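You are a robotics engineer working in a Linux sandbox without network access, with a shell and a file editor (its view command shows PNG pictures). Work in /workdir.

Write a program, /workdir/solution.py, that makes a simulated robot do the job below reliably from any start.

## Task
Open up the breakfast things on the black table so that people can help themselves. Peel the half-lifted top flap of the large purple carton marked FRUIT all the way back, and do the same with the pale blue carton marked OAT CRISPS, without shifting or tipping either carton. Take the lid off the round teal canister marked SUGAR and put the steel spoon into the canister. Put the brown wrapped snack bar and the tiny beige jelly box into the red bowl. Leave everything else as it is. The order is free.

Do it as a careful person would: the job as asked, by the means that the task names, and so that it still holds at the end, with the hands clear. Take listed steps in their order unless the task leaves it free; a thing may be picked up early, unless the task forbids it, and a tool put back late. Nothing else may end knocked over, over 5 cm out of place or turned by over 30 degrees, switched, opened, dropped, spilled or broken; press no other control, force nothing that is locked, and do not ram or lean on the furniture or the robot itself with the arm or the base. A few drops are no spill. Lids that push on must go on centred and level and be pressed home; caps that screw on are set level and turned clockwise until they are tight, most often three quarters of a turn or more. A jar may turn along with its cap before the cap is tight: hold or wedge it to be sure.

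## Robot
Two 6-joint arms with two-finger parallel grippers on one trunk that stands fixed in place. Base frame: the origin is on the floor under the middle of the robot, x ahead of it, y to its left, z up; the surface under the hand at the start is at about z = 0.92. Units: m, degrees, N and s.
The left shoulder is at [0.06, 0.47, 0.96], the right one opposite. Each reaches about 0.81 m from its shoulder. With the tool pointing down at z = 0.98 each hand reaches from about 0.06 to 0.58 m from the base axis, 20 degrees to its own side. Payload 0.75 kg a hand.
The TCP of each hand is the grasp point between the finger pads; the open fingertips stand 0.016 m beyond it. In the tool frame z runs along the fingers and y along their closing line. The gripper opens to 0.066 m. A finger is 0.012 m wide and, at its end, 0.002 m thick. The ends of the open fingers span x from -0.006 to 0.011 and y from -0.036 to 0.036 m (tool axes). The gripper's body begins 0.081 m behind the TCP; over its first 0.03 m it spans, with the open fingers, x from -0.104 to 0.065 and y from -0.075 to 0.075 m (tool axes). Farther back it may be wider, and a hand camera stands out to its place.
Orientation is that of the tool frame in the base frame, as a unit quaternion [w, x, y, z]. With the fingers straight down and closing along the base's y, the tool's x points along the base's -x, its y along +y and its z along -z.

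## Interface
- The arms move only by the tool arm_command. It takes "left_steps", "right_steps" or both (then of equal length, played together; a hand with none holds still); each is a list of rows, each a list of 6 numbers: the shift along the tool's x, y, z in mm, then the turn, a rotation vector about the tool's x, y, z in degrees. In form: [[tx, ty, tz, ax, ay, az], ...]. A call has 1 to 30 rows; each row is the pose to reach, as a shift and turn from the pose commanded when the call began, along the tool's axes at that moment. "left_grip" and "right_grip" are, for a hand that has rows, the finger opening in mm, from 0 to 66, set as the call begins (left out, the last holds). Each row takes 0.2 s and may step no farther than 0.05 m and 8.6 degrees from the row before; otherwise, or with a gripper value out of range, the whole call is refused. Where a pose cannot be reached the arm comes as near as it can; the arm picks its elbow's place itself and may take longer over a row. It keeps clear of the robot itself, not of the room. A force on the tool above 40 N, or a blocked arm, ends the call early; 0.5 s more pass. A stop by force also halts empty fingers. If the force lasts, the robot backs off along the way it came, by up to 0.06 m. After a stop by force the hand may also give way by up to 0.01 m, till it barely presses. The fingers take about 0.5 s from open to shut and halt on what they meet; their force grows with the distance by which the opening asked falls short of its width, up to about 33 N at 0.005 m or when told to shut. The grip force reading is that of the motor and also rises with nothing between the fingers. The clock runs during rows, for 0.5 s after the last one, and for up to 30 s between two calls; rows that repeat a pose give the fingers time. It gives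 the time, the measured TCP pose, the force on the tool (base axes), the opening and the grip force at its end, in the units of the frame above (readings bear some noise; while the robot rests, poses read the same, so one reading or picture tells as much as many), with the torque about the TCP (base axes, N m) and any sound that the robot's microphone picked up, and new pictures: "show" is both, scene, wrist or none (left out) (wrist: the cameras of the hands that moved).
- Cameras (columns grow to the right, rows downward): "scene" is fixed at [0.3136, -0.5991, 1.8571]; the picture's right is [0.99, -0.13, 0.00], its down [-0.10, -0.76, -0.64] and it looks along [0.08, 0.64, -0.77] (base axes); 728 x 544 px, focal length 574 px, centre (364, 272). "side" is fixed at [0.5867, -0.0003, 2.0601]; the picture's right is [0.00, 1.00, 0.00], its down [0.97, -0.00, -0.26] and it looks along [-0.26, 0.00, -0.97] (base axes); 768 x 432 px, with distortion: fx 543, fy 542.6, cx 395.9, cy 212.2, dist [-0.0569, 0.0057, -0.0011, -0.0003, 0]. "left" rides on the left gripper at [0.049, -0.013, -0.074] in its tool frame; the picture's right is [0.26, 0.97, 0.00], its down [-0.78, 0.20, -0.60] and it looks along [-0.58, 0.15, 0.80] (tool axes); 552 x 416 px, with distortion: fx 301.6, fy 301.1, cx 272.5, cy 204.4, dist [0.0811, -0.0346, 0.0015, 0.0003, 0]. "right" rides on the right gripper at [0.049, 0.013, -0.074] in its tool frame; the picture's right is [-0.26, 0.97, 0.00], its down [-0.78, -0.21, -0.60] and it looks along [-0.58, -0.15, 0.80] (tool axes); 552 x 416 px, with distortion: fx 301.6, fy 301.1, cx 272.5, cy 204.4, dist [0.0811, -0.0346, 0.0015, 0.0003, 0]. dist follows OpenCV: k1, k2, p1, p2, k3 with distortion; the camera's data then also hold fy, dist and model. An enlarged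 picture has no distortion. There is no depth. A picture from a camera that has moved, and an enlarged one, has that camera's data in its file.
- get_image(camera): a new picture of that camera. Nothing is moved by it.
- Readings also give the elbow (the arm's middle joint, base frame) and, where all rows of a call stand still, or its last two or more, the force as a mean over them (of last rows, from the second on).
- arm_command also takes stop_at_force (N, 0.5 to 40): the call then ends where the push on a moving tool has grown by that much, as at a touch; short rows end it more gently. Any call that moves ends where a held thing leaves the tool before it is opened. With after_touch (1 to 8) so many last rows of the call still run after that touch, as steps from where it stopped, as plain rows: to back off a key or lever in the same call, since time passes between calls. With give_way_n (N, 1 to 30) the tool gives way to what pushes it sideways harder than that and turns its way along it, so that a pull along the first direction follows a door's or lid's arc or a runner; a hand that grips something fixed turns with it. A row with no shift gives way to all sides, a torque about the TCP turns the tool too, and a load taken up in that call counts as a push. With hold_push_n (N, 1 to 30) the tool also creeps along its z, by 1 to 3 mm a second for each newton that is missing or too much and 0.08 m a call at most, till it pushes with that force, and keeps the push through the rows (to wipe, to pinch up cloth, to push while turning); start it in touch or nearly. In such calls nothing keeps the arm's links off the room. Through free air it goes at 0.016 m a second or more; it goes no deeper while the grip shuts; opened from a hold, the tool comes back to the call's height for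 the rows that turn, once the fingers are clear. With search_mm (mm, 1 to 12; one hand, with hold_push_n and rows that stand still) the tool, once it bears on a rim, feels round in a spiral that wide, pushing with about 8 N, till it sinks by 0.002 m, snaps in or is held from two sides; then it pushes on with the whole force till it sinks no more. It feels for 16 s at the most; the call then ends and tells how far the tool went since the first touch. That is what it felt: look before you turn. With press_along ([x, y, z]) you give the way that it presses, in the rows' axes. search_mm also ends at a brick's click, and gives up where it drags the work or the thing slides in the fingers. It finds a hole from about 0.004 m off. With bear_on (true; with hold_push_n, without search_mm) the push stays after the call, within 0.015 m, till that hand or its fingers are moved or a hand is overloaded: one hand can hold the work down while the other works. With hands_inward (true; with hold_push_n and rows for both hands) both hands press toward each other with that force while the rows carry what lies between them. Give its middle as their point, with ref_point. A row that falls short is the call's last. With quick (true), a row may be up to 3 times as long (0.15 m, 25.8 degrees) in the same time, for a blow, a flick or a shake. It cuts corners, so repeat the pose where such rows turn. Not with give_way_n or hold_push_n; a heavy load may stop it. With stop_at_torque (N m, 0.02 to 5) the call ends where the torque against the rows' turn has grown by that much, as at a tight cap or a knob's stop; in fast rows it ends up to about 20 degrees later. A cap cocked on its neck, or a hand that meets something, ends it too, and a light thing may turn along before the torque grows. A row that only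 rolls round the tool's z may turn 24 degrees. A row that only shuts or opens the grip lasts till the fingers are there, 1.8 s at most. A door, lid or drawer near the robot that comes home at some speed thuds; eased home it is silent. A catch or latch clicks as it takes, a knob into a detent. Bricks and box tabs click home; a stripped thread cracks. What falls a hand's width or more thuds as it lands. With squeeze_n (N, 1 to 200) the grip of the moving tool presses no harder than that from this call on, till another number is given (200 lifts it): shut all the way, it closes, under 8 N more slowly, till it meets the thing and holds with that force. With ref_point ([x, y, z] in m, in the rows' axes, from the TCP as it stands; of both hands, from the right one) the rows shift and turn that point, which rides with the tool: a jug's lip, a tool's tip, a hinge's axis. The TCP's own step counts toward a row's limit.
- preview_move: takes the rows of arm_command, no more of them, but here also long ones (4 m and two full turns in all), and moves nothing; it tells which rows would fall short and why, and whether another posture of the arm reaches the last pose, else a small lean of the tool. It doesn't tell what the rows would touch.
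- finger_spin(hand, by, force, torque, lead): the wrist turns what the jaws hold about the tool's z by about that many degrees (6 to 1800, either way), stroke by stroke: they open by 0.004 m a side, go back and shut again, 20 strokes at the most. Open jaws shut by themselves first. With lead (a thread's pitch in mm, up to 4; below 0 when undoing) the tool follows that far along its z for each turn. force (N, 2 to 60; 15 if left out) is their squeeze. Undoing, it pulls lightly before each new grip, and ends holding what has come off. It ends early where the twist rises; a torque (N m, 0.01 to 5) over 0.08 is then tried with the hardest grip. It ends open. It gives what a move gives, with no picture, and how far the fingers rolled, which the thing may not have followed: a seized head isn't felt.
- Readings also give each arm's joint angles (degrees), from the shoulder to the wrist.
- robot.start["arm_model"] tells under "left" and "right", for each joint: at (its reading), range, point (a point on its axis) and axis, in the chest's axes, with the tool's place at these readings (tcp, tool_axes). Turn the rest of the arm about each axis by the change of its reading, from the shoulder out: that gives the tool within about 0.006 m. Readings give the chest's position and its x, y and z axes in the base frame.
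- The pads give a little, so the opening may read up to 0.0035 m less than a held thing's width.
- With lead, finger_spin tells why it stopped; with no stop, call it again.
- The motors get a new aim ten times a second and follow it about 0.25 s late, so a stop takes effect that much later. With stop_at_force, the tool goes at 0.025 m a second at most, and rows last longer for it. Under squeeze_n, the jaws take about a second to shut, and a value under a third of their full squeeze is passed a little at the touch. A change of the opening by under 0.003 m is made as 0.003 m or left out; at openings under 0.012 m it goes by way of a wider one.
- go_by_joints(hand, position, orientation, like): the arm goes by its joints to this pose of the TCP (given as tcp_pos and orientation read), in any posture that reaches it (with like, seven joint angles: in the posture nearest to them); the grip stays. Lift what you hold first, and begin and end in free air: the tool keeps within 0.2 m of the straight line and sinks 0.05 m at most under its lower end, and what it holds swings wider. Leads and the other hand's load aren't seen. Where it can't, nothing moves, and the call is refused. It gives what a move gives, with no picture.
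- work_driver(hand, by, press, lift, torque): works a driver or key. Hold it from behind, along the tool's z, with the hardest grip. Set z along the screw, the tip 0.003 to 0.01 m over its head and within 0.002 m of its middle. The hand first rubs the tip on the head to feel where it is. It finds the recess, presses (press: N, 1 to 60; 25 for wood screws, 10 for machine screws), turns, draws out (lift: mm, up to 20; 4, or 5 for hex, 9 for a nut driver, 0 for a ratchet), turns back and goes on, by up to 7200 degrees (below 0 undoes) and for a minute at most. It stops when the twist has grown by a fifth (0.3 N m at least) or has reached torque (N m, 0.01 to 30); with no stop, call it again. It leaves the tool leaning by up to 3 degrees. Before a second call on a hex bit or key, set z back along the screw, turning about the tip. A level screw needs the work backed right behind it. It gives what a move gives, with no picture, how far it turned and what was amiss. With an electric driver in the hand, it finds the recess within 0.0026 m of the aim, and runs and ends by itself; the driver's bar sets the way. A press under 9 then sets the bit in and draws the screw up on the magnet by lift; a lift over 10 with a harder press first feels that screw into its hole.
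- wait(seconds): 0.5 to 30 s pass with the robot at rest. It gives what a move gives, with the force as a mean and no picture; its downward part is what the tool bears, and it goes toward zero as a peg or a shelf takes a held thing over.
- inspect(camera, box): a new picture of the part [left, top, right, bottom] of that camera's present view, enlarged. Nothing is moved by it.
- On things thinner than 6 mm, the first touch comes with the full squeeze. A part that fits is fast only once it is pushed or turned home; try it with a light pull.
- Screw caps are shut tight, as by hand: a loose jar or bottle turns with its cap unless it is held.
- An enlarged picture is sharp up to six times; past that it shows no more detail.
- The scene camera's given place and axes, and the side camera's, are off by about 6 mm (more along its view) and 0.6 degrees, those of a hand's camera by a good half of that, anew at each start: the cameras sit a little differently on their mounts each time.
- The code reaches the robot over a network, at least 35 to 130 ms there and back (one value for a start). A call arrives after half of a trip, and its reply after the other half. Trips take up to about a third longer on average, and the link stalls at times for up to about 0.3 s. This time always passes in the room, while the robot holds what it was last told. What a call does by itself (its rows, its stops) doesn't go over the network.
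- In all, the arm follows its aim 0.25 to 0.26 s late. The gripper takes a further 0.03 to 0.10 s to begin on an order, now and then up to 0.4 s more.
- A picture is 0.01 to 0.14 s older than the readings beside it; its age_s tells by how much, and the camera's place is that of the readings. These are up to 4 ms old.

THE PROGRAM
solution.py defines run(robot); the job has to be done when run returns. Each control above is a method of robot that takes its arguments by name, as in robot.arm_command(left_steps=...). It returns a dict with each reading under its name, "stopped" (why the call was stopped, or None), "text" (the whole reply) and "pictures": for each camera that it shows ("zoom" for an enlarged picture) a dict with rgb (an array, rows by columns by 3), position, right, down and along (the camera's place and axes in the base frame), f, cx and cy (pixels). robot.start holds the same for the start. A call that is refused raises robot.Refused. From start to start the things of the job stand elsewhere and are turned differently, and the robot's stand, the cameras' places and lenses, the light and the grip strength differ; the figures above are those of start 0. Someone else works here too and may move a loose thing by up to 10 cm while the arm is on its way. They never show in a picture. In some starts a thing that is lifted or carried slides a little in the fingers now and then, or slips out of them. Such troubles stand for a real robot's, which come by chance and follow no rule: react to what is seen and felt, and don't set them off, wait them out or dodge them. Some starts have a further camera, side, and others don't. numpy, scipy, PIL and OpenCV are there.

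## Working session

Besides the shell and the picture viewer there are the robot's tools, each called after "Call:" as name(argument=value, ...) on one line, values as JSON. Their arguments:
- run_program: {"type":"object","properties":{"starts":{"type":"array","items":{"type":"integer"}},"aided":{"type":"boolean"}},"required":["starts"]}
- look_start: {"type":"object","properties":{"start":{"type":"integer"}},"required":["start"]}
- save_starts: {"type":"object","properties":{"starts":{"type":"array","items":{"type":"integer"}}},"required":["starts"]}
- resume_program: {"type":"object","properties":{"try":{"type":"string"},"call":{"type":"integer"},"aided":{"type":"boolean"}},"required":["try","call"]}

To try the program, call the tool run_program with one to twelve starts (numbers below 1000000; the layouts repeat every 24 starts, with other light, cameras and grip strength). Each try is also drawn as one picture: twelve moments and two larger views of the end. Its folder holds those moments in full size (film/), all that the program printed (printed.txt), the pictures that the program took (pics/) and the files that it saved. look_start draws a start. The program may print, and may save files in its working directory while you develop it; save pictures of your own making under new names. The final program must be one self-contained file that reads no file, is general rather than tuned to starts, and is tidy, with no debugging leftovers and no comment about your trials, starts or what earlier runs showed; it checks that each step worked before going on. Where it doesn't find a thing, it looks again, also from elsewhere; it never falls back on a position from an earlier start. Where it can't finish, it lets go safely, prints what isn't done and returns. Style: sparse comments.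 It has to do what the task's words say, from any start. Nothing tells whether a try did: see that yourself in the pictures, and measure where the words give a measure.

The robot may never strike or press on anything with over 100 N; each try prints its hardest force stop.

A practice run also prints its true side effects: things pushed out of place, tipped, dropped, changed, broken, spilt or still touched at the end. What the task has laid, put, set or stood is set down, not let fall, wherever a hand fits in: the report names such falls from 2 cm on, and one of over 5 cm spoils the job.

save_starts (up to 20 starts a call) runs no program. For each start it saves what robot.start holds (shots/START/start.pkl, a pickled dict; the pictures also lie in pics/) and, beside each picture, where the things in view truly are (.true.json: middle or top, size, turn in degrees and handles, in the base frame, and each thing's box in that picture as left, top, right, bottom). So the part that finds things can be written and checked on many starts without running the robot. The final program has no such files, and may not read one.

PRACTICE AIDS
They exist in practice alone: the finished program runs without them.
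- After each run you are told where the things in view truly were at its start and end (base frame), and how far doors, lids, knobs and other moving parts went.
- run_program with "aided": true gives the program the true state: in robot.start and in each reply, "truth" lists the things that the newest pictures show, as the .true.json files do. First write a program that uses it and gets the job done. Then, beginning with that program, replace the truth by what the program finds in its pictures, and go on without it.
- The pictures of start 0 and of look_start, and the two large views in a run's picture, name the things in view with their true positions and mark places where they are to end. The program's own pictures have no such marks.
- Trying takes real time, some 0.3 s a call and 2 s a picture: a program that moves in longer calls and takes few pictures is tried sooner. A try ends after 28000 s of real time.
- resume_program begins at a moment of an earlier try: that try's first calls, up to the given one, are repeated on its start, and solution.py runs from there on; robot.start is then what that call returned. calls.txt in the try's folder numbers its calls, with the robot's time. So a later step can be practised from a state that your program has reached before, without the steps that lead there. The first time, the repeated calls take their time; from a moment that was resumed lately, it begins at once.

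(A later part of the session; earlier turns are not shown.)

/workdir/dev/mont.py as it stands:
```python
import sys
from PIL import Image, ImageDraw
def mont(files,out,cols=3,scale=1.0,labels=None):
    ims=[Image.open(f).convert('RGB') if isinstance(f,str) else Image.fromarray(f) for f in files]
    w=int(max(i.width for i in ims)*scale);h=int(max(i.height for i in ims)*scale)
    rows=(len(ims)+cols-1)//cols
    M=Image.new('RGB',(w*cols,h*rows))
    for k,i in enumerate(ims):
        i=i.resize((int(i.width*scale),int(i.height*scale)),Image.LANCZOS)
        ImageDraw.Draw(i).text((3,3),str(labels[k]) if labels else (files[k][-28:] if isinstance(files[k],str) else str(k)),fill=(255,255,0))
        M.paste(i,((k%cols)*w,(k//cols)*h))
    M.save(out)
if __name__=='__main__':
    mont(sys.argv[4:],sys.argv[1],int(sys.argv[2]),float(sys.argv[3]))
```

View /workdir/view/a.png

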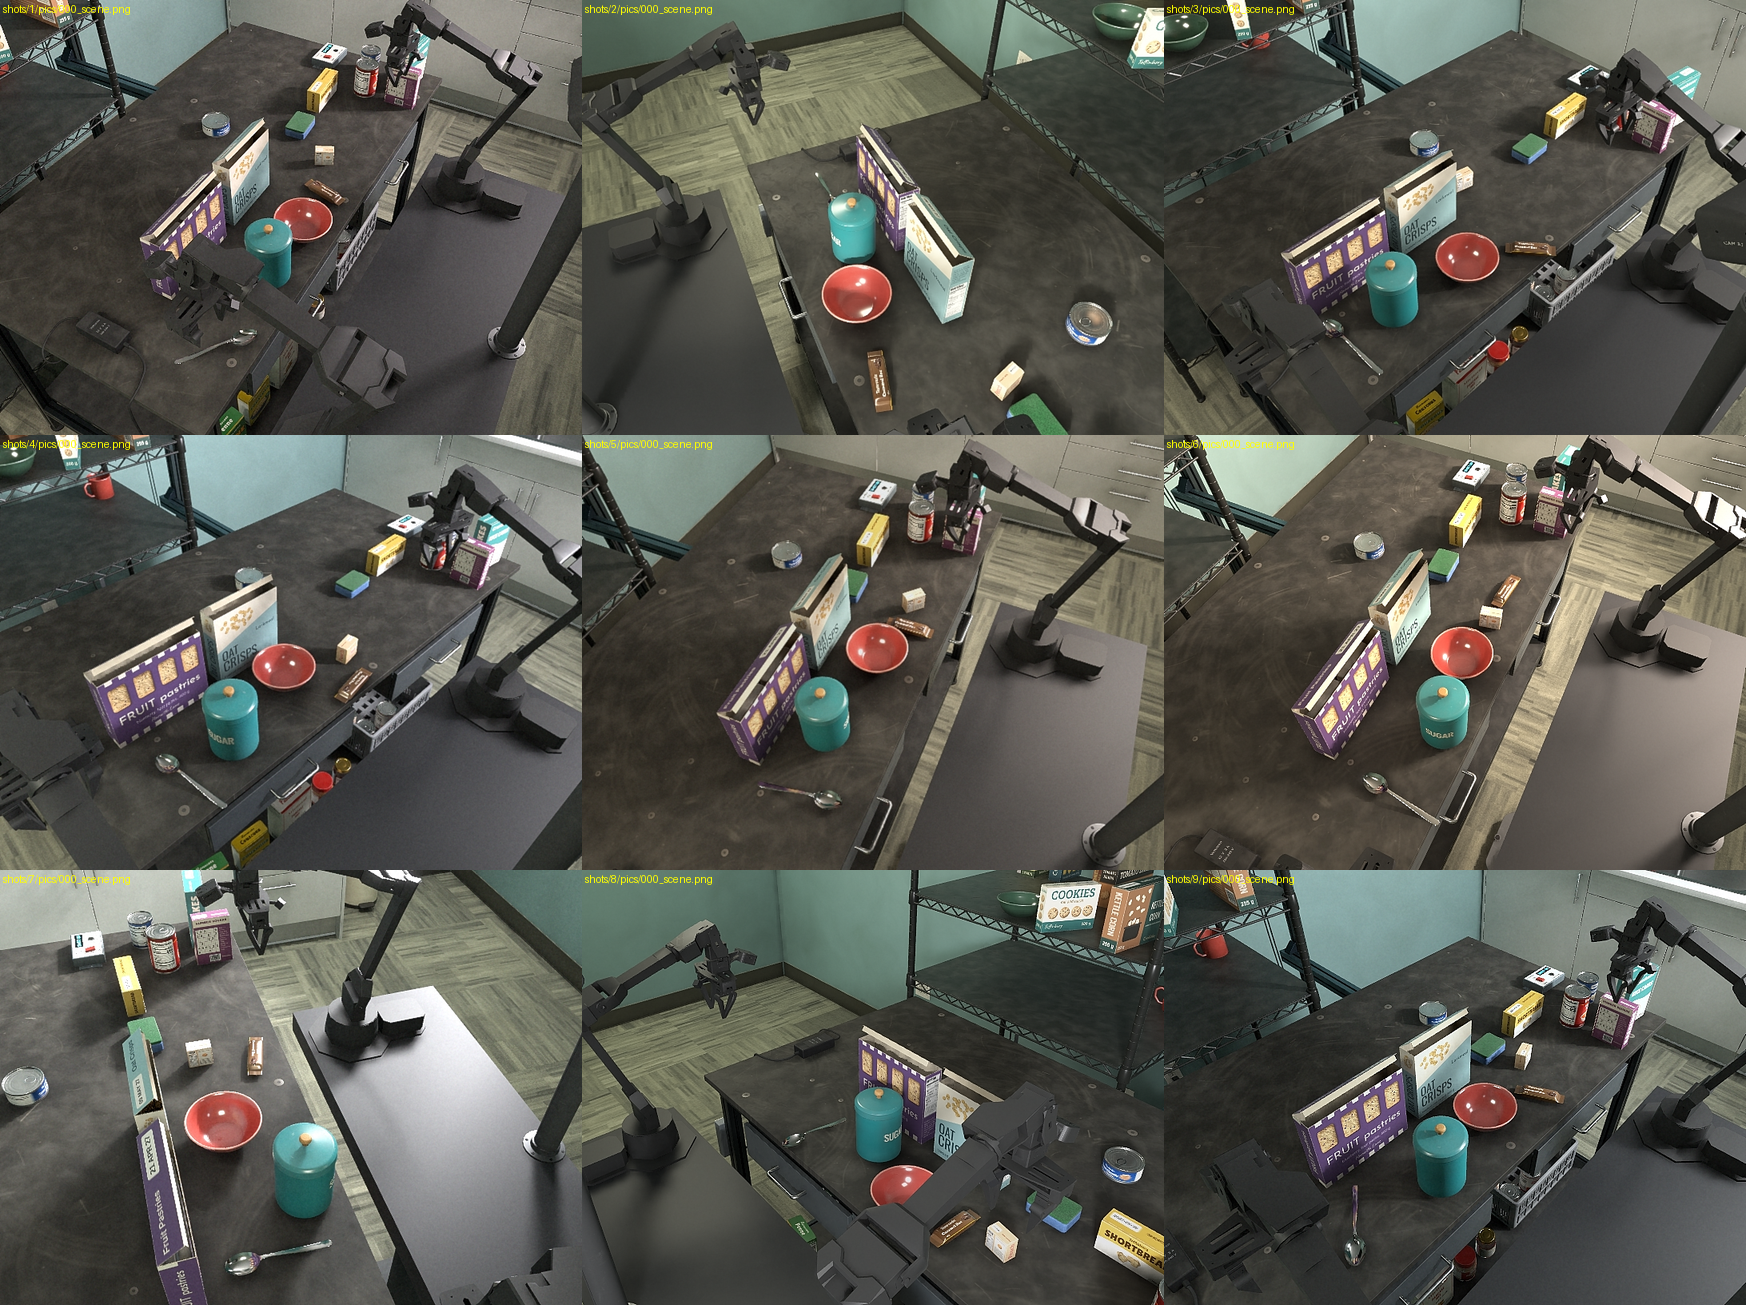

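View /workdir/view/b.png

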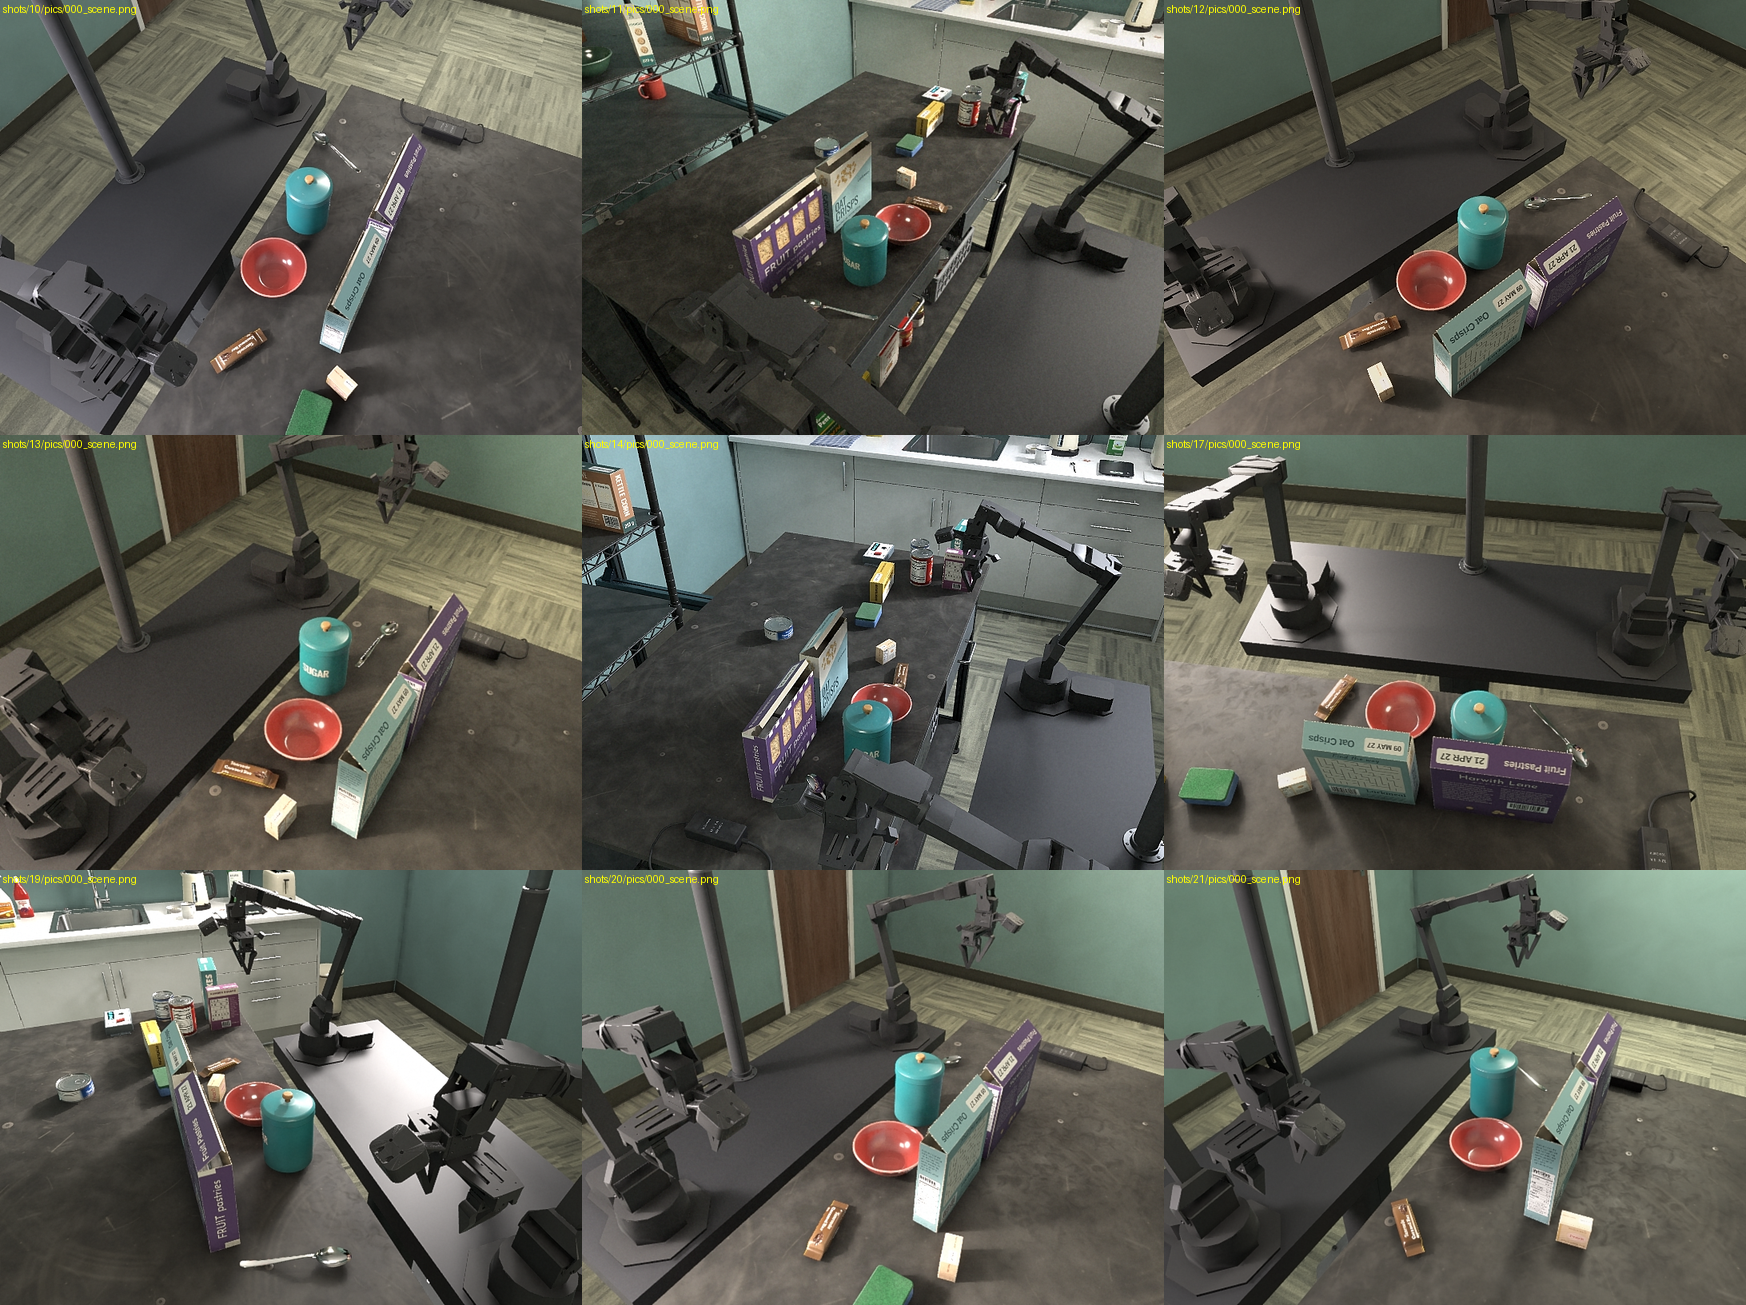

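View /workdir/view/c.png

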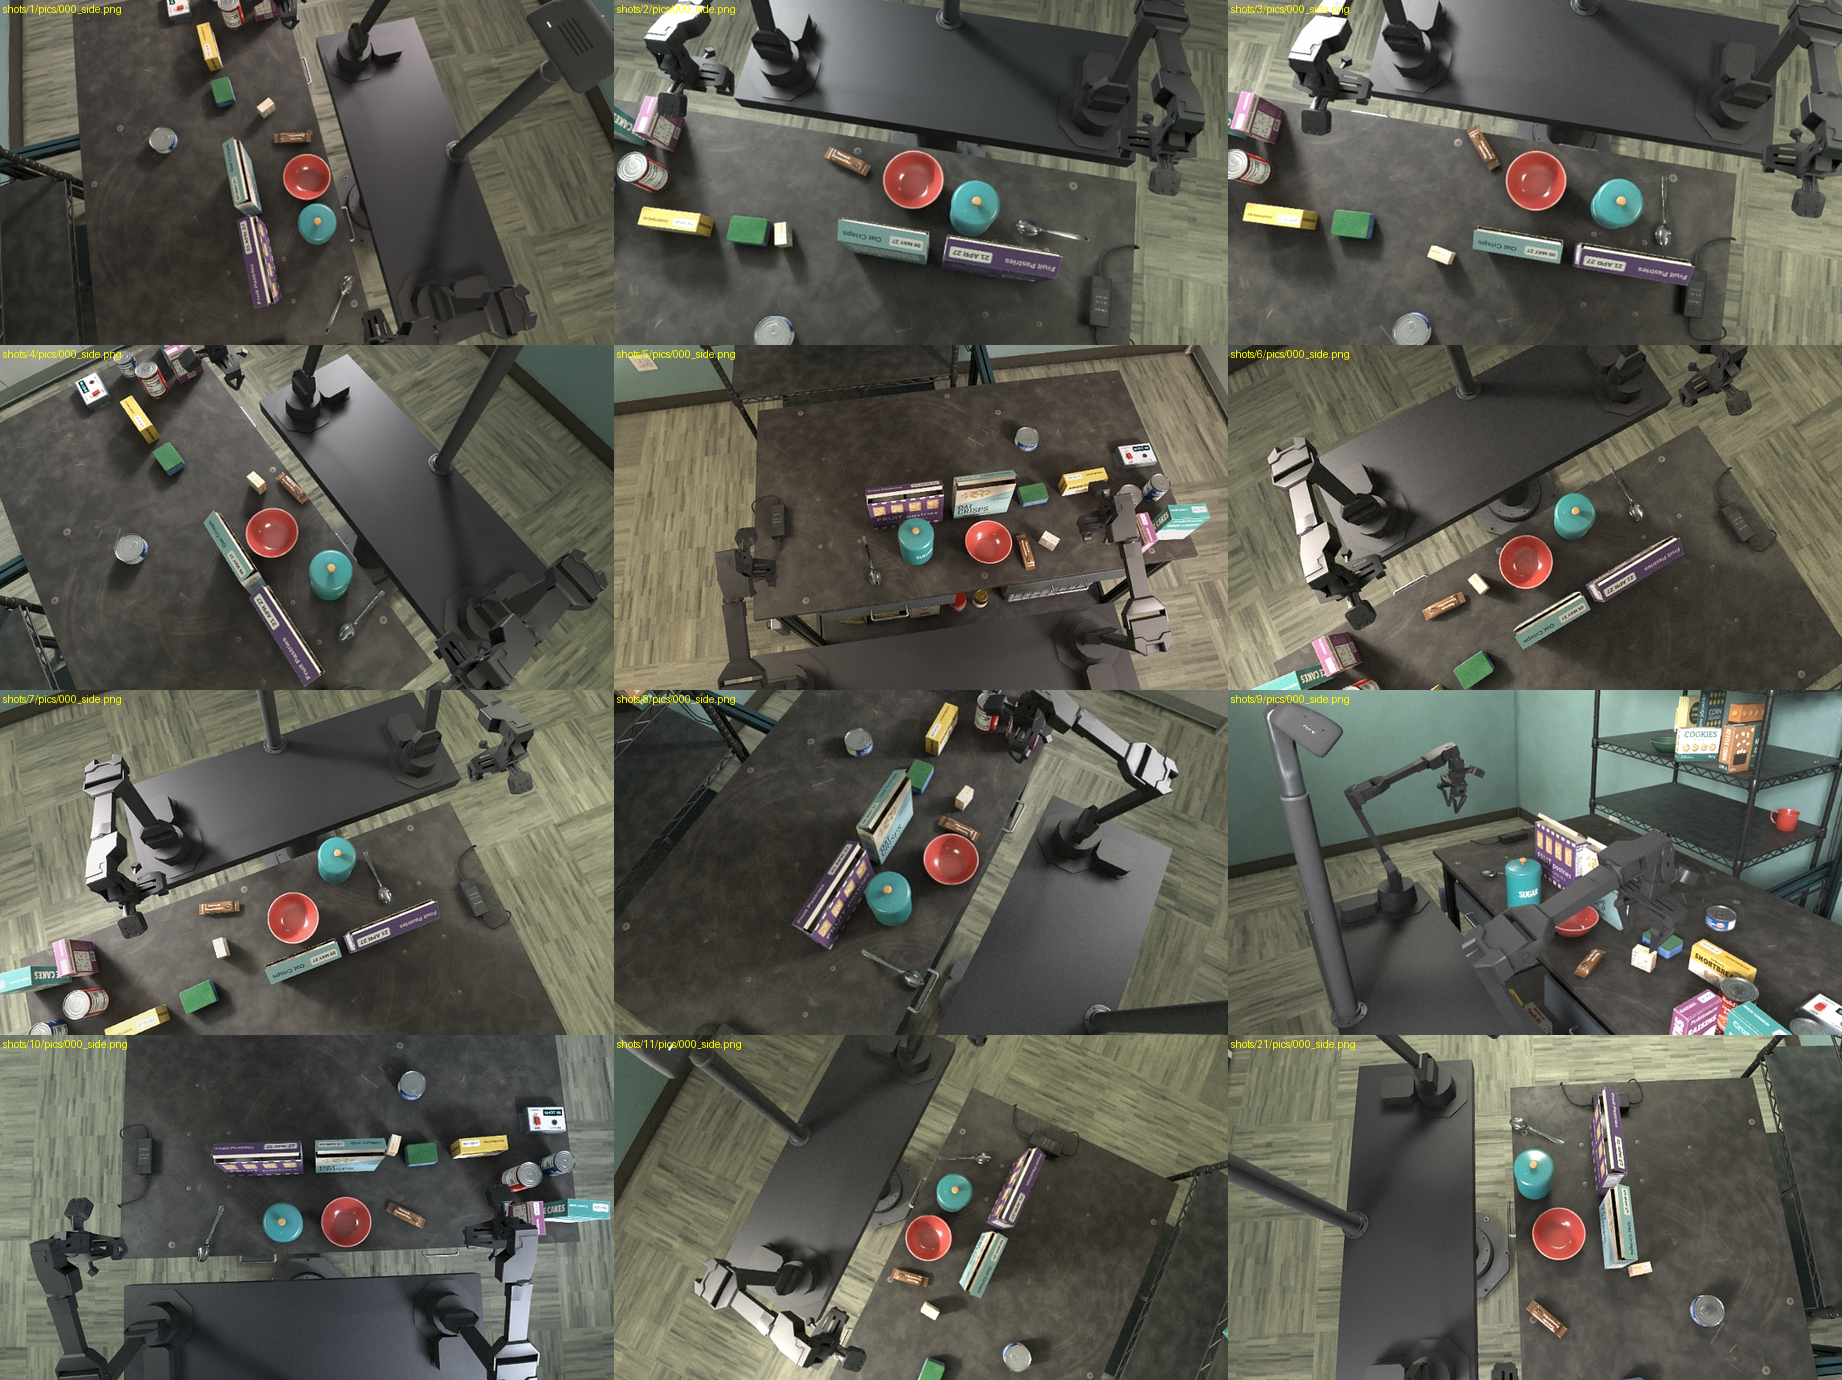

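```bash
cd /workdir
cat > dev/kin.py <<'E'
import numpy as np
from scipy.spatial.transform import Rotation as Rot
def quat_R(q): return Rot.from_quat([q[1],q[2],q[3],q[0]]).as_matrix()
def fk_model(m,q,chest=(0,0,0.96)):
    R=np.eye(3);t=np.zeros(3)
    for a,p,d in zip(m['axis'],m['point'],np.array(q)-np.array(m['at'])):
        a=np.array(a,float)
        if np.linalg.norm(a)<.5: continue
        r=Rot.from_rotvec(a/np.linalg.norm(a)*np.radians(d)).as_matrix()
        t=t+R@(np.array(p)-r@np.array(p));R=R@r
    return R@np.array(m['tcp'])+t+chest, R@np.array(m['tool_axes']).T
E
cat > solution.py <<'E'
import numpy as np, pickle
from scipy.spatial.transform import Rotation as Rot
def quat_R(q): return Rot.from_quat([q[1],q[2],q[3],q[0]]).as_matrix()
def tool(az,pitch,roll=0):
    return (Rot.from_euler('z',az,degrees=True)*Rot.from_euler('y',90+pitch,degrees=True)*Rot.from_euler('z',roll,degrees=True)).as_matrix()
LOG=[]
def run(robot):
    cmd={h:(np.array(robot.start[h+'_tcp_pos']),quat_R(robot.start[h+'_orientation'])) for h in('left','right')}
    LOG.append(('start',None,robot.start))
    def move(h,p,R,**kw):
        p0,R0=cmd[h];p=np.array(p,float)
        rv=Rot.from_matrix(R0.T@R).as_rotvec(degrees=True);d=R0.T@(p-p0)*1000
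        n=int(max(np.linalg.norm(d)/25,np.linalg.norm(rv)/6,1))+1
        rows=[list(np.r_[d,rv]*(k+1)/n) for k in range(n)]
        rows+= [rows[-1]]*2
        r=robot.arm_command(**{h+'_steps':rows},**kw)
        cmd[h]=(p,R)
        e=np.array(r[h+'_tcp_pos'])-p
        er=Rot.from_matrix(quat_R(r[h+'_orientation'])@R.T).as_rotvec(degrees=True)
        print(h,p,'err',np.round(e*1000,1),np.round(er,1),r[h+'_force'],r[h+'_joint angles'],r['stopped'],r['time_s'])
        LOG.append((h,(p,R),r))
        return r
    r=move('left',[.36,.33,1.2],tool(-25,60),show='both')
    print(r['text']);print(r.keys())
    move('left',[.40,.28,1.22],tool(-30,35),show='both')
    move('left',[.46,.24,1.2],tool(-30,20),show='both')
    move('left',[.36,.22,1.17],tool(-40,50),show='both')
    move('left',[.36,.33,1.05],tool(-25,90),show='both')
    move('left',[.36,.33,1.1],tool(-25,90,90),show='both',left_grip=30)
    move('left',[.36,.33,1.2],tool(-25,90,0),show='both',left_grip=0)
    move('left',[.3,.47,1.16],tool(0,90,0))
    move('right',[.36,-.33,1.2],tool(25,60),show='both')
    move('right',[.40,-.28,1.22],tool(30,35),show='both')
    move('right',[.45,-.3,1.08],tool(25,70),show='both')
    move('right',[.35,-.25,1.05],tool(35,90),show='both')
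    r=robot.inspect(camera='scene',box=[380,120,520,340])
    LOG.append(('zoom',None,r));print(r['text'],{k:v for k,v in r['pictures']['zoom'].items() if k!='rgb'},r['pictures']['zoom']['rgb'].shape)
    r=robot.preview_move(right_steps=[[0,0,10,0,0,0],[-500,0,0,0,0,0]]);print(r)
    pickle.dump(LOG,open('log.pkl','wb'))
E
```

```text
(no output)
```

Call:
run_program(starts=[0], aided=true)

```text
start 0: the program ran to its end; ended at 30 s after 14 calls; force stops 0; side effects: pastry box flap was not taken as far as it goes; oat box flap was not taken as far as it goes; picture: runs/003_start0/film.png
truly, at the start (base frame, m): pastry box flap middle [0.552, 0.208, 1.13], turned to 39.6 degrees (shut 0.0, open 170.0); oat cereal box flap middle [0.552, -0.042, 1.135], turned to 39.8 degrees (shut 0.0, open 170.0); canister middle [0.386, 0.162, 0.987], turned 76.0 degrees; spoon middle [0.343, 0.324, 0.929], turned 164.0 degrees; snack bar middle [0.341, -0.225, 0.931], turned 60.0 degrees; bowl middle [0.364, -0.055, 0.946], turned 172.0 degrees; jelly box middle [0.565, -0.3, 0.945], turned -176.0 degrees; lid middle [0.386, 0.162, 1.063], turned 76.0 degrees; sponge middle [0.57, -0.495, 0.936]; pastry pack middle [0.539, 0.262, 0.994], turned -90.0 degrees; raisin box middle [0.347, -0.788, 0.987], turned 0.0 degrees; pastry pack middle [0.561, 0.262, 0.994], turned -90.0 degrees; camera power brick middle [0.595, 0.385, 0.935], turned -90.0 degrees; pastry box middle [0.55, 0.208, 1.015], turned -90.0 degrees; shortbread box middle [0.583, -0.675, 0.957], turned -87.0 degrees; can of soup middle [0.478, -0.79, 0.975], turned -70.0 degrees
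truly, at the end (base frame, m): pastry box flap middle [0.552, 0.208, 1.13], turned to 39.6 degrees (shut 0.0, open 170.0); oat cereal box flap middle [0.552, -0.042, 1.135], turned to 39.8 degrees (shut 0.0, open 170.0); canister middle [0.386, 0.162, 0.987], turned 76.0 degrees; spoon middle [0.343, 0.324, 0.929], turned 164.0 degrees; snack bar middle [0.341, -0.225, 0.931], turned 60.0 degrees; bowl middle [0.364, -0.055, 0.946], turned 172.0 degrees; jelly box middle [0.565, -0.3, 0.945], turned -176.0 degrees; oat cereal box middle [0.55, -0.042, 1.019], turned -90.0 degrees; lid middle [0.386, 0.162, 1.063], turned 76.0 degrees; sponge middle [0.57, -0.495, 0.936]; pastry pack middle [0.539, 0.262, 0.994], turned -90.0 degrees; pastry pack middle [0.561, 0.262, 0.994], turned -90.0 degrees; camera power brick middle [0.595, 0.385, 0.935], turned -90.0 degrees; pastry box middle [0.55, 0.208, 1.015], turned -90.0 degrees; camera mains cord middle [0.416, 0.474, 0.761]; left table drawer middle [0.425, 0.05, 0.781], slid to 0.0 (shut 0.0, open 0.33)
truly, parts that move: pastry box flap turns from 0 (shut) to 170 (open) degrees: 39.6 at the start, 39.6 to 39.6 on the way, 39.6 at the end; oat cereal box flap turns from 0 (shut) to 170 (open) degrees: 39.8 at the start, 39.8 to 39.8 on the way, 39.8 at the end; left table drawer slides from 0 (shut) to 330 (open) mm: 0 at the start, 0 to 0 on the way, 0 at the end
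'turns', 'axis': [0.0, 1.0, 0.0], 'pivot': [0.577, 0.208, 1.111], 'now': 39.6, 'shut_open': [0.0, 170.0]}, {'name': 'oat cereal box flap', 'centre': [0.552, -0.042, 1.135], 'handles': [[0.538, -0.042, 1.149]], 'moves': 'turns', 'axis': [0.0, 1.0, 0.0], 'pivot': [0.574, -0.042, 1.118], 'now': 39.8, 'shut_open': [0.0, 170.0]}, {'name': 'canister', 'centre': [0.386, 0.162, 0.987], 'size': [0.106, 0.106, 0.135], 'yaw': 76.0, 'tilt': 0, 'foot_top_z': [0.92, 1.055]}, {'name': 'spoon', 'centre': [0.343, 0.324, 0.929], 'size': [0.189, 0.039, 0.018], 'yaw': 164.0, 'tilt': 0, 'foot_top_z': [0.92, 0.938], 'handles': [[0.368, 0.317, 0.928]]}, {'name': 'snack bar', 'centre': [0.341, -0.225, 0.931], 'size': [0.125, 0.034, 0.021], 'yaw': 60.0, 'tilt': 0, 'foot_top_z': [0.92, 0.941]}, {'name': 'bowl', 'centre': [0.364, -0.055, 0.946], 'size': [0.148, 0.144, 0.051], 'yaw': 172.0, 'tilt': 0, 'foot_top_z': [0.92, 0.971]}, {'name': 'jelly box', 'centre': [0.565, -0.3, 0.945], 'size': [0.054, 0.029, 0.05], 'yaw': -176.0, 'tilt': 0, 'foot_top_z': [0.92, 0.97]}, {'name': 'oat cereal box', 'centre': [0.55, -0.042, 1.019], 'size': [0.186, 0.049, 0.198], 'yaw': -90.0, 'tilt': 0, 'foot_top_z': [0.92, 1.118]}, {'name': 'lid', 'centre': [0.386, 0.162, 1.063], 'size': [0.112, 0.112, 0.044], 'yaw': 76.0, 'tilt': 0, 'foot_top_z': [1.041, 1.085], 'handles': [[0.386, 0.162, 1.08]]}, {'name': 'sponge', 'centre': [0.57, -0.495, 0.936], 'corners': [[0.603, -0.538, 0.923], [0.597, -0.448, 0.923], [0.537, -0.452, 0.923], [0.543, -0.542, 0.937]], 'top_z': 0.952}, {'name': 'pastry pack', 'centre': [0.539, 0.262, 0.994], 'size': [0.1, 0.02, 0.14], 'yaw': -90.0, 'tilt': 0, 'foot_top_z': [0.924, 1.064]}, {'name': 'pastry pack', 'centre': [0.561, 0.262, 0.994], 'size': [0.1, 0.02, 0.14], 'yaw': -90.0, 'tilt': 0, 'foot_top_z':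 [0.924, 1.064]}, {'name': 'camera power brick', 'centre': [0.595, 0.385, 0.935], 'size': [0.05, 0.118, 0.03], 'yaw': -90.0, 'tilt': 0, 'foot_top_z': [0.92, 0.95]}, {'name': 'pastry box', 'centre': [0.55, 0.208, 1.015], 'size': [0.235, 0.053, 0.191], 'yaw': -90.0, 'tilt': 0, 'foot_top_z': [0.92, 1.111]}, {'name': 'camera mains cord', 'centre': [0.416, 0.474, 0.761], 'corners': [[0.524, 0.385, 0.931], [0.302, 0.494, 0.638], [0.302, 0.494, 0.638], [0.524, 0.385, 0.931]], 'top_z': 0.931}, {'name': 'left table drawer', 'centre': [0.425, 0.05, 0.781], 'handles': [[0.243, 0.05, 0.81]], 'moves': 'slides', 'axis': [-1.0, 0.0, 0.0], 'now': 0.0, 'shut_open': [0.0, 0.33]}], 'pictures': {}}
```

```bash
cd /workdir; ls runs/003_start0 runs/003_start0/pics | tr '\n' ' '; cut -c1-420 runs/003_start0/printed.txt | head -60; cat runs/003_start0/calls.txt | cut -c1-150 | head -5; python3 dev/mont.py view/a.png 4 0.85 $(ls runs/003_start0/pics/*_left.png runs/003_start0/pics/*_right.png)
```

```text
runs/003_start0: calls.txt film film.png log.pkl pics printed.txt solution.py  runs/003_start0/pics: 000_left.json 000_left.png 000_right.json 000_right.png 000_scene.json 000_scene.png 000_side.json 000_side.png 001_left.json 001_left.png 001_scene.json 001_scene.png 002_left.json 002_left.png 002_scene.json 002_scene.png 003_left.json 003_left.png 003_scene.json 003_scene.png 004_left.json 004_left.png 004_scene.json 004_scene.png 005_left.json 005_left.png 005_scene.json 005_scene.png 006_left.json 006_left.png 006_scene.json 006_scene.png 007_left.json 007_left.png 007_scene.json 007_scene.png 009_right.json 009_right.png 009_scene.json 009_scene.png 010_right.json 010_right.png 010_scene.json 010_scene.png 011_right.json 011_right.png 011_scene.json 011_scene.png 012_right.json 012_right.png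 012_scene.json 012_scene.png 013_zoom.json 013_zoom.png left [0.36 0.33 1.2 ] err [-1.   1.  -4.2] [0.4 0.9 0.4] [-1.6, 2.5, -5.0] [25.1, -20.1, 0.0, 88.9, -0.2, 82.1, 0.4] None 2.4
time_s: 2.4
left_tcp_pos: [0.359, 0.331, 1.1958]
left_orientation: [0.245, 0.206, 0.946, -0.053]
left_force: [-1.6, 2.5, -5.0]
left_mean force: [-2.64, 2.0, -5.95]
left_torque: [0.07, 0.46, -0.01]
left_opening: 0.066
left_grasp_force: 0.1
left_joint angles: [25.1, -20.1, 0.0, 88.9, -0.2, 82.1, 0.4]
left_elbow: [0.0172, 0.49, 1.262]
right_tcp_pos: [0.3007, -0.4707, 1.1585]
right_orientation: [-0.003, 0.002, 1.0, -0.001]
right_force: [-1.4, -1.1, -1.4]
right_mean force: [-0.99, -0.66, -1.92]
right_torque: [0.09, -0.26, 0.03]
right_opening: 0.066
right_grasp_force: 0.0
right_joint angles: [0.0, -19.2, 0.0, 90.7, -0.2, 108.9, 0.1]
right_elbow: [0.018, -0.4699, 1.263]
left joints allow a turn about the tool's z of: [170.0, -170.0]
chest position: [0.0002, 0.0001, 0.96]
chest axes: [[1.0, 0.0, 0.0], [0.0, 1.0, 0.0], [0.0, 0.0, 1.0]]
dict_keys(['stopped', 'text', 'time_s', 'left_tcp_pos', 'left_orientation', 'left_force', 'left_mean force', 'left_torque', 'left_opening', 'left_grasp_force', 'left_joint angles', 'left_elbow', 'right_tcp_pos', 'right_orientation', 'right_force', 'right_mean force', 'right_torque', 'right_opening', 'right_grasp_force', 'right_joint angles', 'right_elbow', "left joints allow a turn about the tool's z of", 'chest posi
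left [0.4  0.28 1.22] err [ 3.5 -1.1 -6.1] [1.  1.  0.2] [10.1, -4.9, 10.2] [28.8, -22.4, 0.0, 98.5, 0.9, 50.3, -1.6] None 4.4
left [0.46 0.24 1.2 ] err [-1.7  1.7  3.4] [ 0.2 -0.1 -0. ] [1.1, 1.2, 6.5] [29.8, -16.6, 0.0, 105.2, 0.0, 21.5, -0.3] None 6.0
left [0.36 0.22 1.17] err [ 0.2  0.7 -5.6] [0.9 0.1 0.1] [-4.2, 5.6, -9.5] [40.0, -17.1, 0.0, 96.6, -0.6, 61.2, -0.1] None 8.2
left [0.36 0.33 1.05] err [ 1.1 -1.   4.2] [-0.3 -0.9 -0.1] [0.3, -2.0, 4.0] [25.2, -5.7, 0.0, 97.7, -0.1, 87.1, 0.1] None 10.8
left [0.36 0.33 1.1 ] err [-1.4  0.  -2.5] [0.3 0.2 0.3] [-6.1, 1.9, -5.5] [25.3, -5.1, 0.0, 88.7, -0.3, 96.6, -89.6] None 15.0
left [0.36 0.33 1.2 ] err [-0.8 -0.4 -0.4] [ 0.3  0.2 -0.3] [-12.4, 6.9, -15.7] [25.3, 1.3, 0.0, 60.6, -0.3, 118.3, -0.2] None 19.2
left [0.3  0.47 1.16] err [ 3.5 -1.1 -1.9] [0.2 1.  0. ] [11.0, -0.9, 10.3] [0.3, -18.3, 0.0, 90.0, -0.2, 109.4, 0.2] None 21.6
right [ 0.36 -0.33  1.2 ] err [-0.9 -0.1 -5.9] [-0.7  1.2 -0.2] [-2.5, -1.4, -6.7] [25.3, -19.8, 0.0, 88.9, -0.4, 82.4, 0.3] None 24.0
right [ 0.4  -0.28  1.22] err [ 3.   1.2 -5.2] [-0.9  1.  -0.2] [8.2, 4.4, 10.2] [28.8, -22.4, 0.0, 98.3, 0.9, 50.4, -1.5] None 26.0
right [ 0.45 -0.3   1.08] err [-2.4  1.4 -1.2] [-0.1 -0.1  0.2] [-12.3, -5.1, -8.1] [23.6, -0.7, 0.0, 89.6, 0.5, 71.1, -1.7] None 28.2
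right [ 0.35 -0.25  1.05] err [1.8 0.7 2.7] [ 0.1 -0.8 -0.1] [-0.6, -1.5, 2.3] [37.3, 0.8, 0.0, 90.5, -0.4, 88.1, 2.3] None 30.1
2.47 times; it has an f, cx and cy of its own {'position': array([ 0.3136, -0.5991,  1.8571]), 'right': array([ 0.9916, -0.1296,  0.    ]), 'down': array([-0.0993, -0.7594, -0.643 ]), 'along': array([ 0.0833,  0.6375, -0.7659]), 'f': 1420.0, 'cx': 151.3, 'cy': 375.9, 'age_s': 0.098} (544, 728, 3)
{'stopped': None, 'text': 'right hand would fall short: row 2 (row 2: the arm is stretched; short by 0.33 m and 0.0 degrees; no clear posture reaches the last pose from here)', 'right hand would fall short': 'row 2 (row 2: the arm is stretched; short by 0.33 m and 0.0 degrees; no clear posture reaches the last pose from here)', 'truth': [{'name': 'pastry box flap', 'centre': [0.552, 0.208, 1.13], 'handles': [[0.536, 
1 2.4 s arm_command
2 4.4 s arm_command
3 6.0 s arm_command
4 8.2 s arm_command
5 10.8 s arm_command
```

View /workdir/view/a.png

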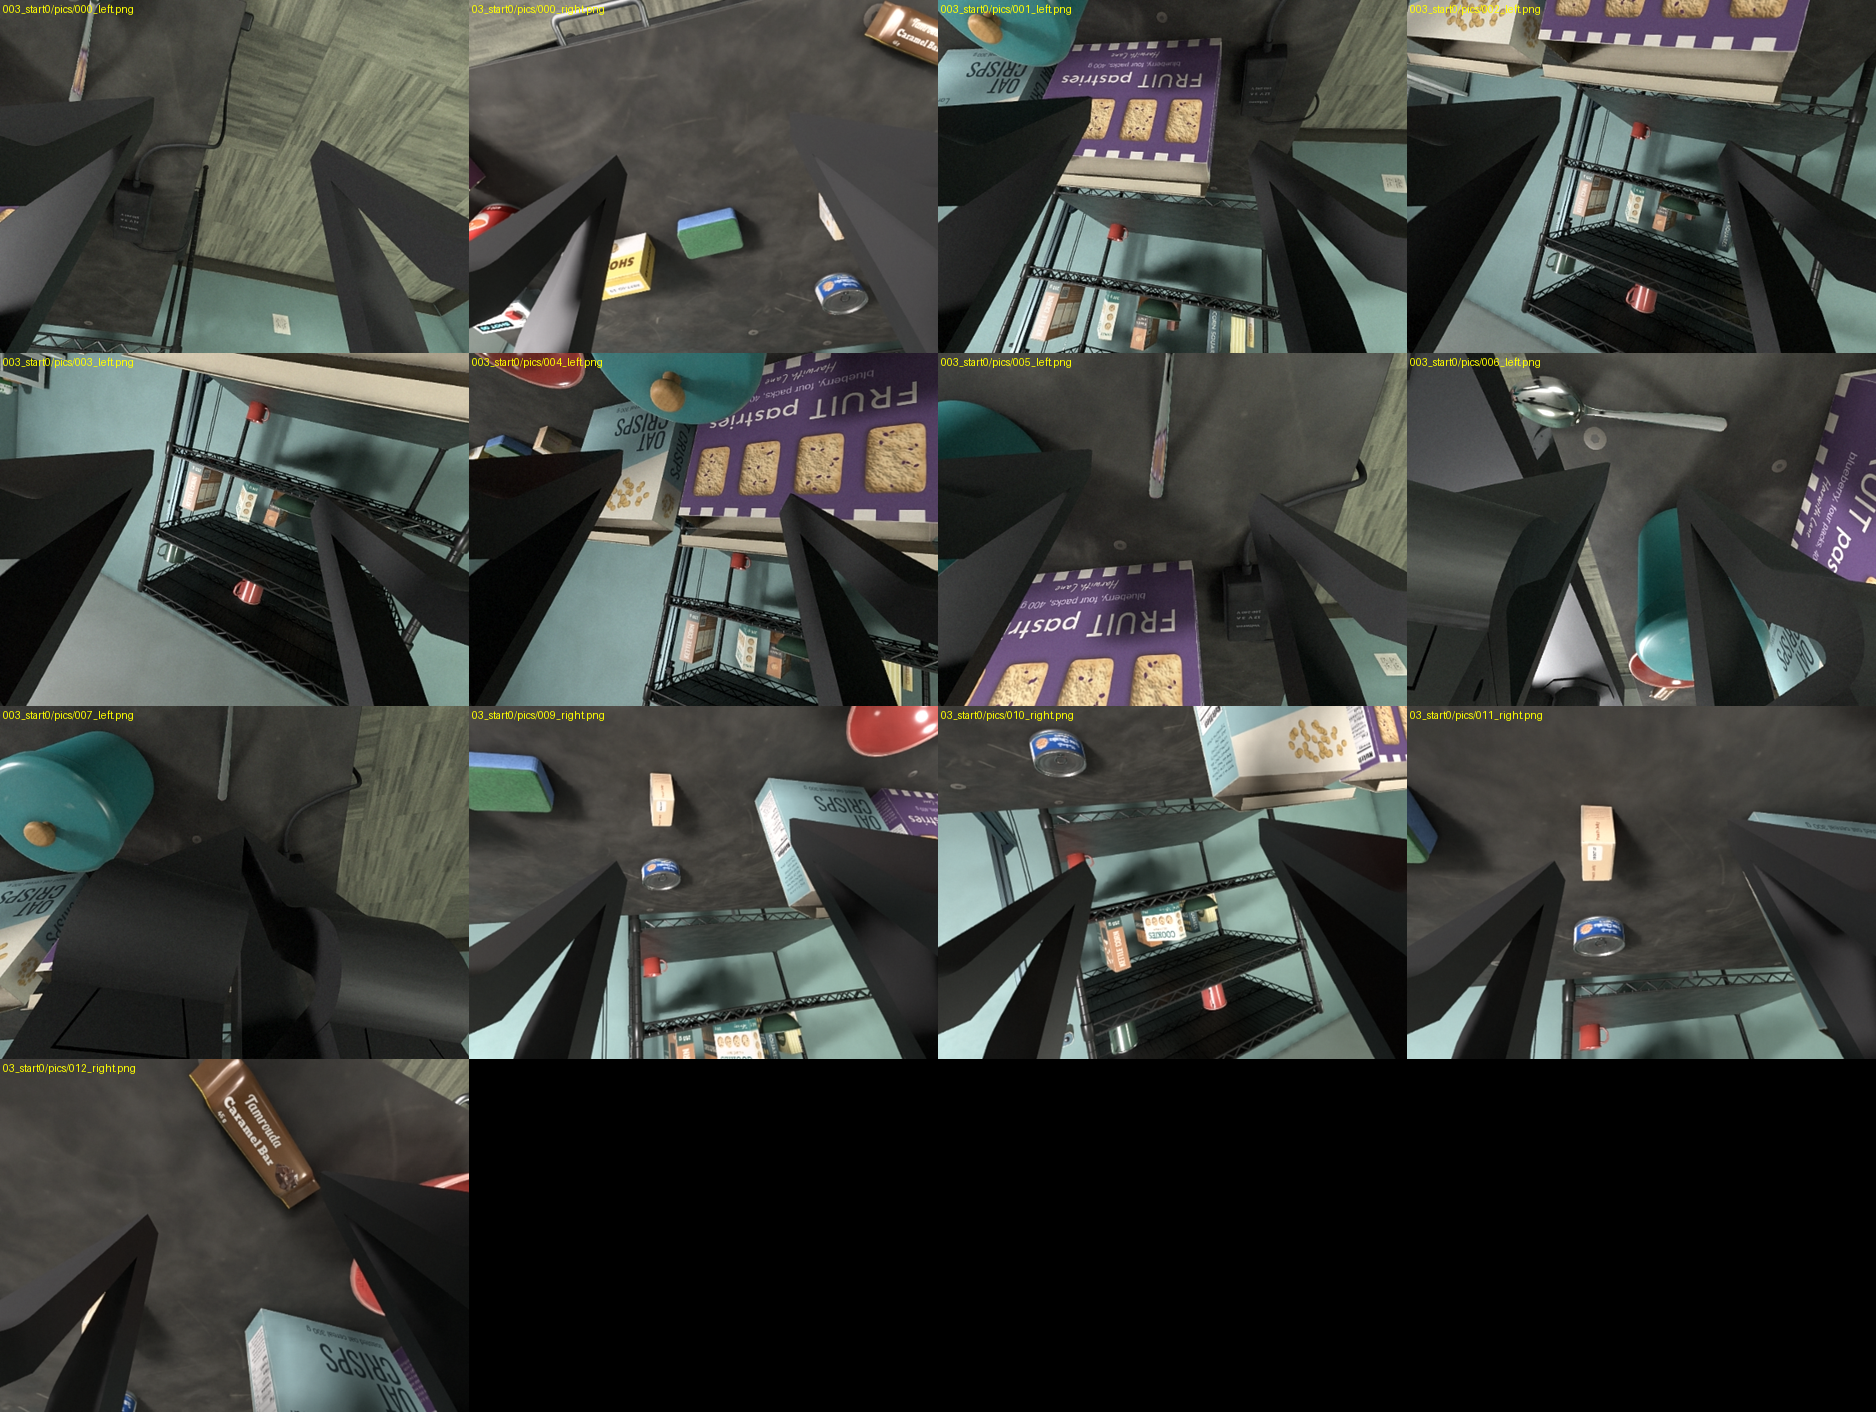

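```bash
cd /workdir; cat > dev/ov.py <<'E'
import numpy as np, cv2, pickle, sys
sys.path.insert(0,'dev')
from mont import mont
from scipy.spatial.transform import Rotation as Rot
def proj(c,P):
    P=np.asarray(P,float).reshape(-1,3)
    Q=(P-c['position'])@np.array([c['right'],c['down'],c['along']]).T
    z=np.maximum(Q[:,2],1e-3);x=Q[:,0]/z;y=Q[:,1]/z
    r2=x*x+y*y
    bad=(Q[:,2]<.01)|(r2>2.2)
    if 'dist' in c:
        k1,k2,p1,p2,k3=c['dist'];g=1+k1*r2+k2*r2**2+k3*r2**3
        x,y=x*g+2*p1*x*y+p2*(r2+2*x*x),y*g+p1*(r2+2*y*y)+2*p2*x*y
    uv=np.c_[c['f']*x+c['cx'],c.get('fy',c['f'])*y+c['cy']];uv[bad]=np.nan
    return uv
def wires(t):
    out=[]
    n=t['name']
    if n in('canister','lid','bowl'):
        a=np.linspace(0,2*np.pi,60);c=t['centre'];r=t['size'][0]/2
        for z,rr in {'canister':[(t['foot_top_z'][0],r),(t['foot_top_z'][1],r)],'lid':[(t['foot_top_z'][0],r),(t['foot_top_z'][1]-.005,.011)],'bowl':[(t['foot_top_z'][1],r)]}[n]:
            out.append(np.c_[c[0]+rr*np.cos(a),c[1]+rr*np.sin(a),np.full(60,z)])
    elif 'size' in t and n!='pastry pack':
        R=Rot.from_euler('z',t['yaw'],degrees=True).as_matrix();s=np.array(t['size'])/2
        for ax in range(3):
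            for a in(-1,1):
                for b in(-1,1):
                    P=np.zeros((12,3));P[:,ax]=np.linspace(-1,1,12);P[:,(ax+1)%3]=a;P[:,(ax+2)%3]=b
                    out.append((P*s)@R.T+t['centre'])
    elif 'flap' in n:
        L,W=(.235,.053) if 'pastry' in n else (.186,.048)
        a=np.radians(t['now']);p=np.array(t['pivot']);d=np.array([-np.cos(a),0,np.sin(a)])*W;e=np.array([0,L/2,0])
        C=[p-e,p-e+d,p+e+d,p+e,p-e]
        for A,B in zip(C,C[1:]): out.append(A+np.linspace(0,1,12)[:,None]*(B-A))
    return out
def draw(c,truth,S=1):
    im=cv2.resize(c['rgb'],None,fx=S,fy=S,interpolation=cv2.INTER_CUBIC)
    for t in truth:
        for w in wires(t):
            uv=proj(c,w)*S
            for a,b in zip(uv,uv[1:]):
                if np.isfinite(a).all() and np.isfinite(b).all(): cv2.line(im,tuple(np.int32(a)),tuple(np.int32(b)),(0,255,0),1)
    return im
def alltruth(L):
    T={}
    for r in L:
        for t in r.get('truth',[]): T.setdefault(t['name'],t)
    return list(T.values())
if __name__=='__main__':
    L=pickle.load(open(sys.argv[1],'rb'))
    T=alltruth([r for _,_,r in L])
    ims=[draw(r['pictures'][h],T) for h,_,r in L if h in r['pictures']]
    mont([ims[i] for i in(0,3,5,6,7,8,9,10,11)],'view/a.png',3)
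    print([t for t in L[1][2]['truth']][:3])
E
python3 dev/ov.py runs/003_start0/log.pkl
```

```text
[{'name': 'pastry box flap', 'centre': [0.552, 0.208, 1.13], 'handles': [[0.536, 0.208, 1.144]], 'moves': 'turns', 'axis': [0.0, 1.0, 0.0], 'pivot': [0.577, 0.208, 1.111], 'now': 39.6, 'shut_open': [0.0, 170.0]}, {'name': 'oat cereal box flap', 'centre': [0.552, -0.042, 1.135], 'handles': [[0.538, -0.042, 1.149]], 'moves': 'turns', 'axis': [0.0, 1.0, 0.0], 'pivot': [0.574, -0.042, 1.118], 'now': 39.8, 'shut_open': [0.0, 170.0]}, {'name': 'canister', 'centre': [0.386, 0.162, 0.987], 'size': [0.106, 0.106, 0.135], 'yaw': 76.0, 'tilt': 0, 'foot_top_z': [0.92, 1.055]}]
```

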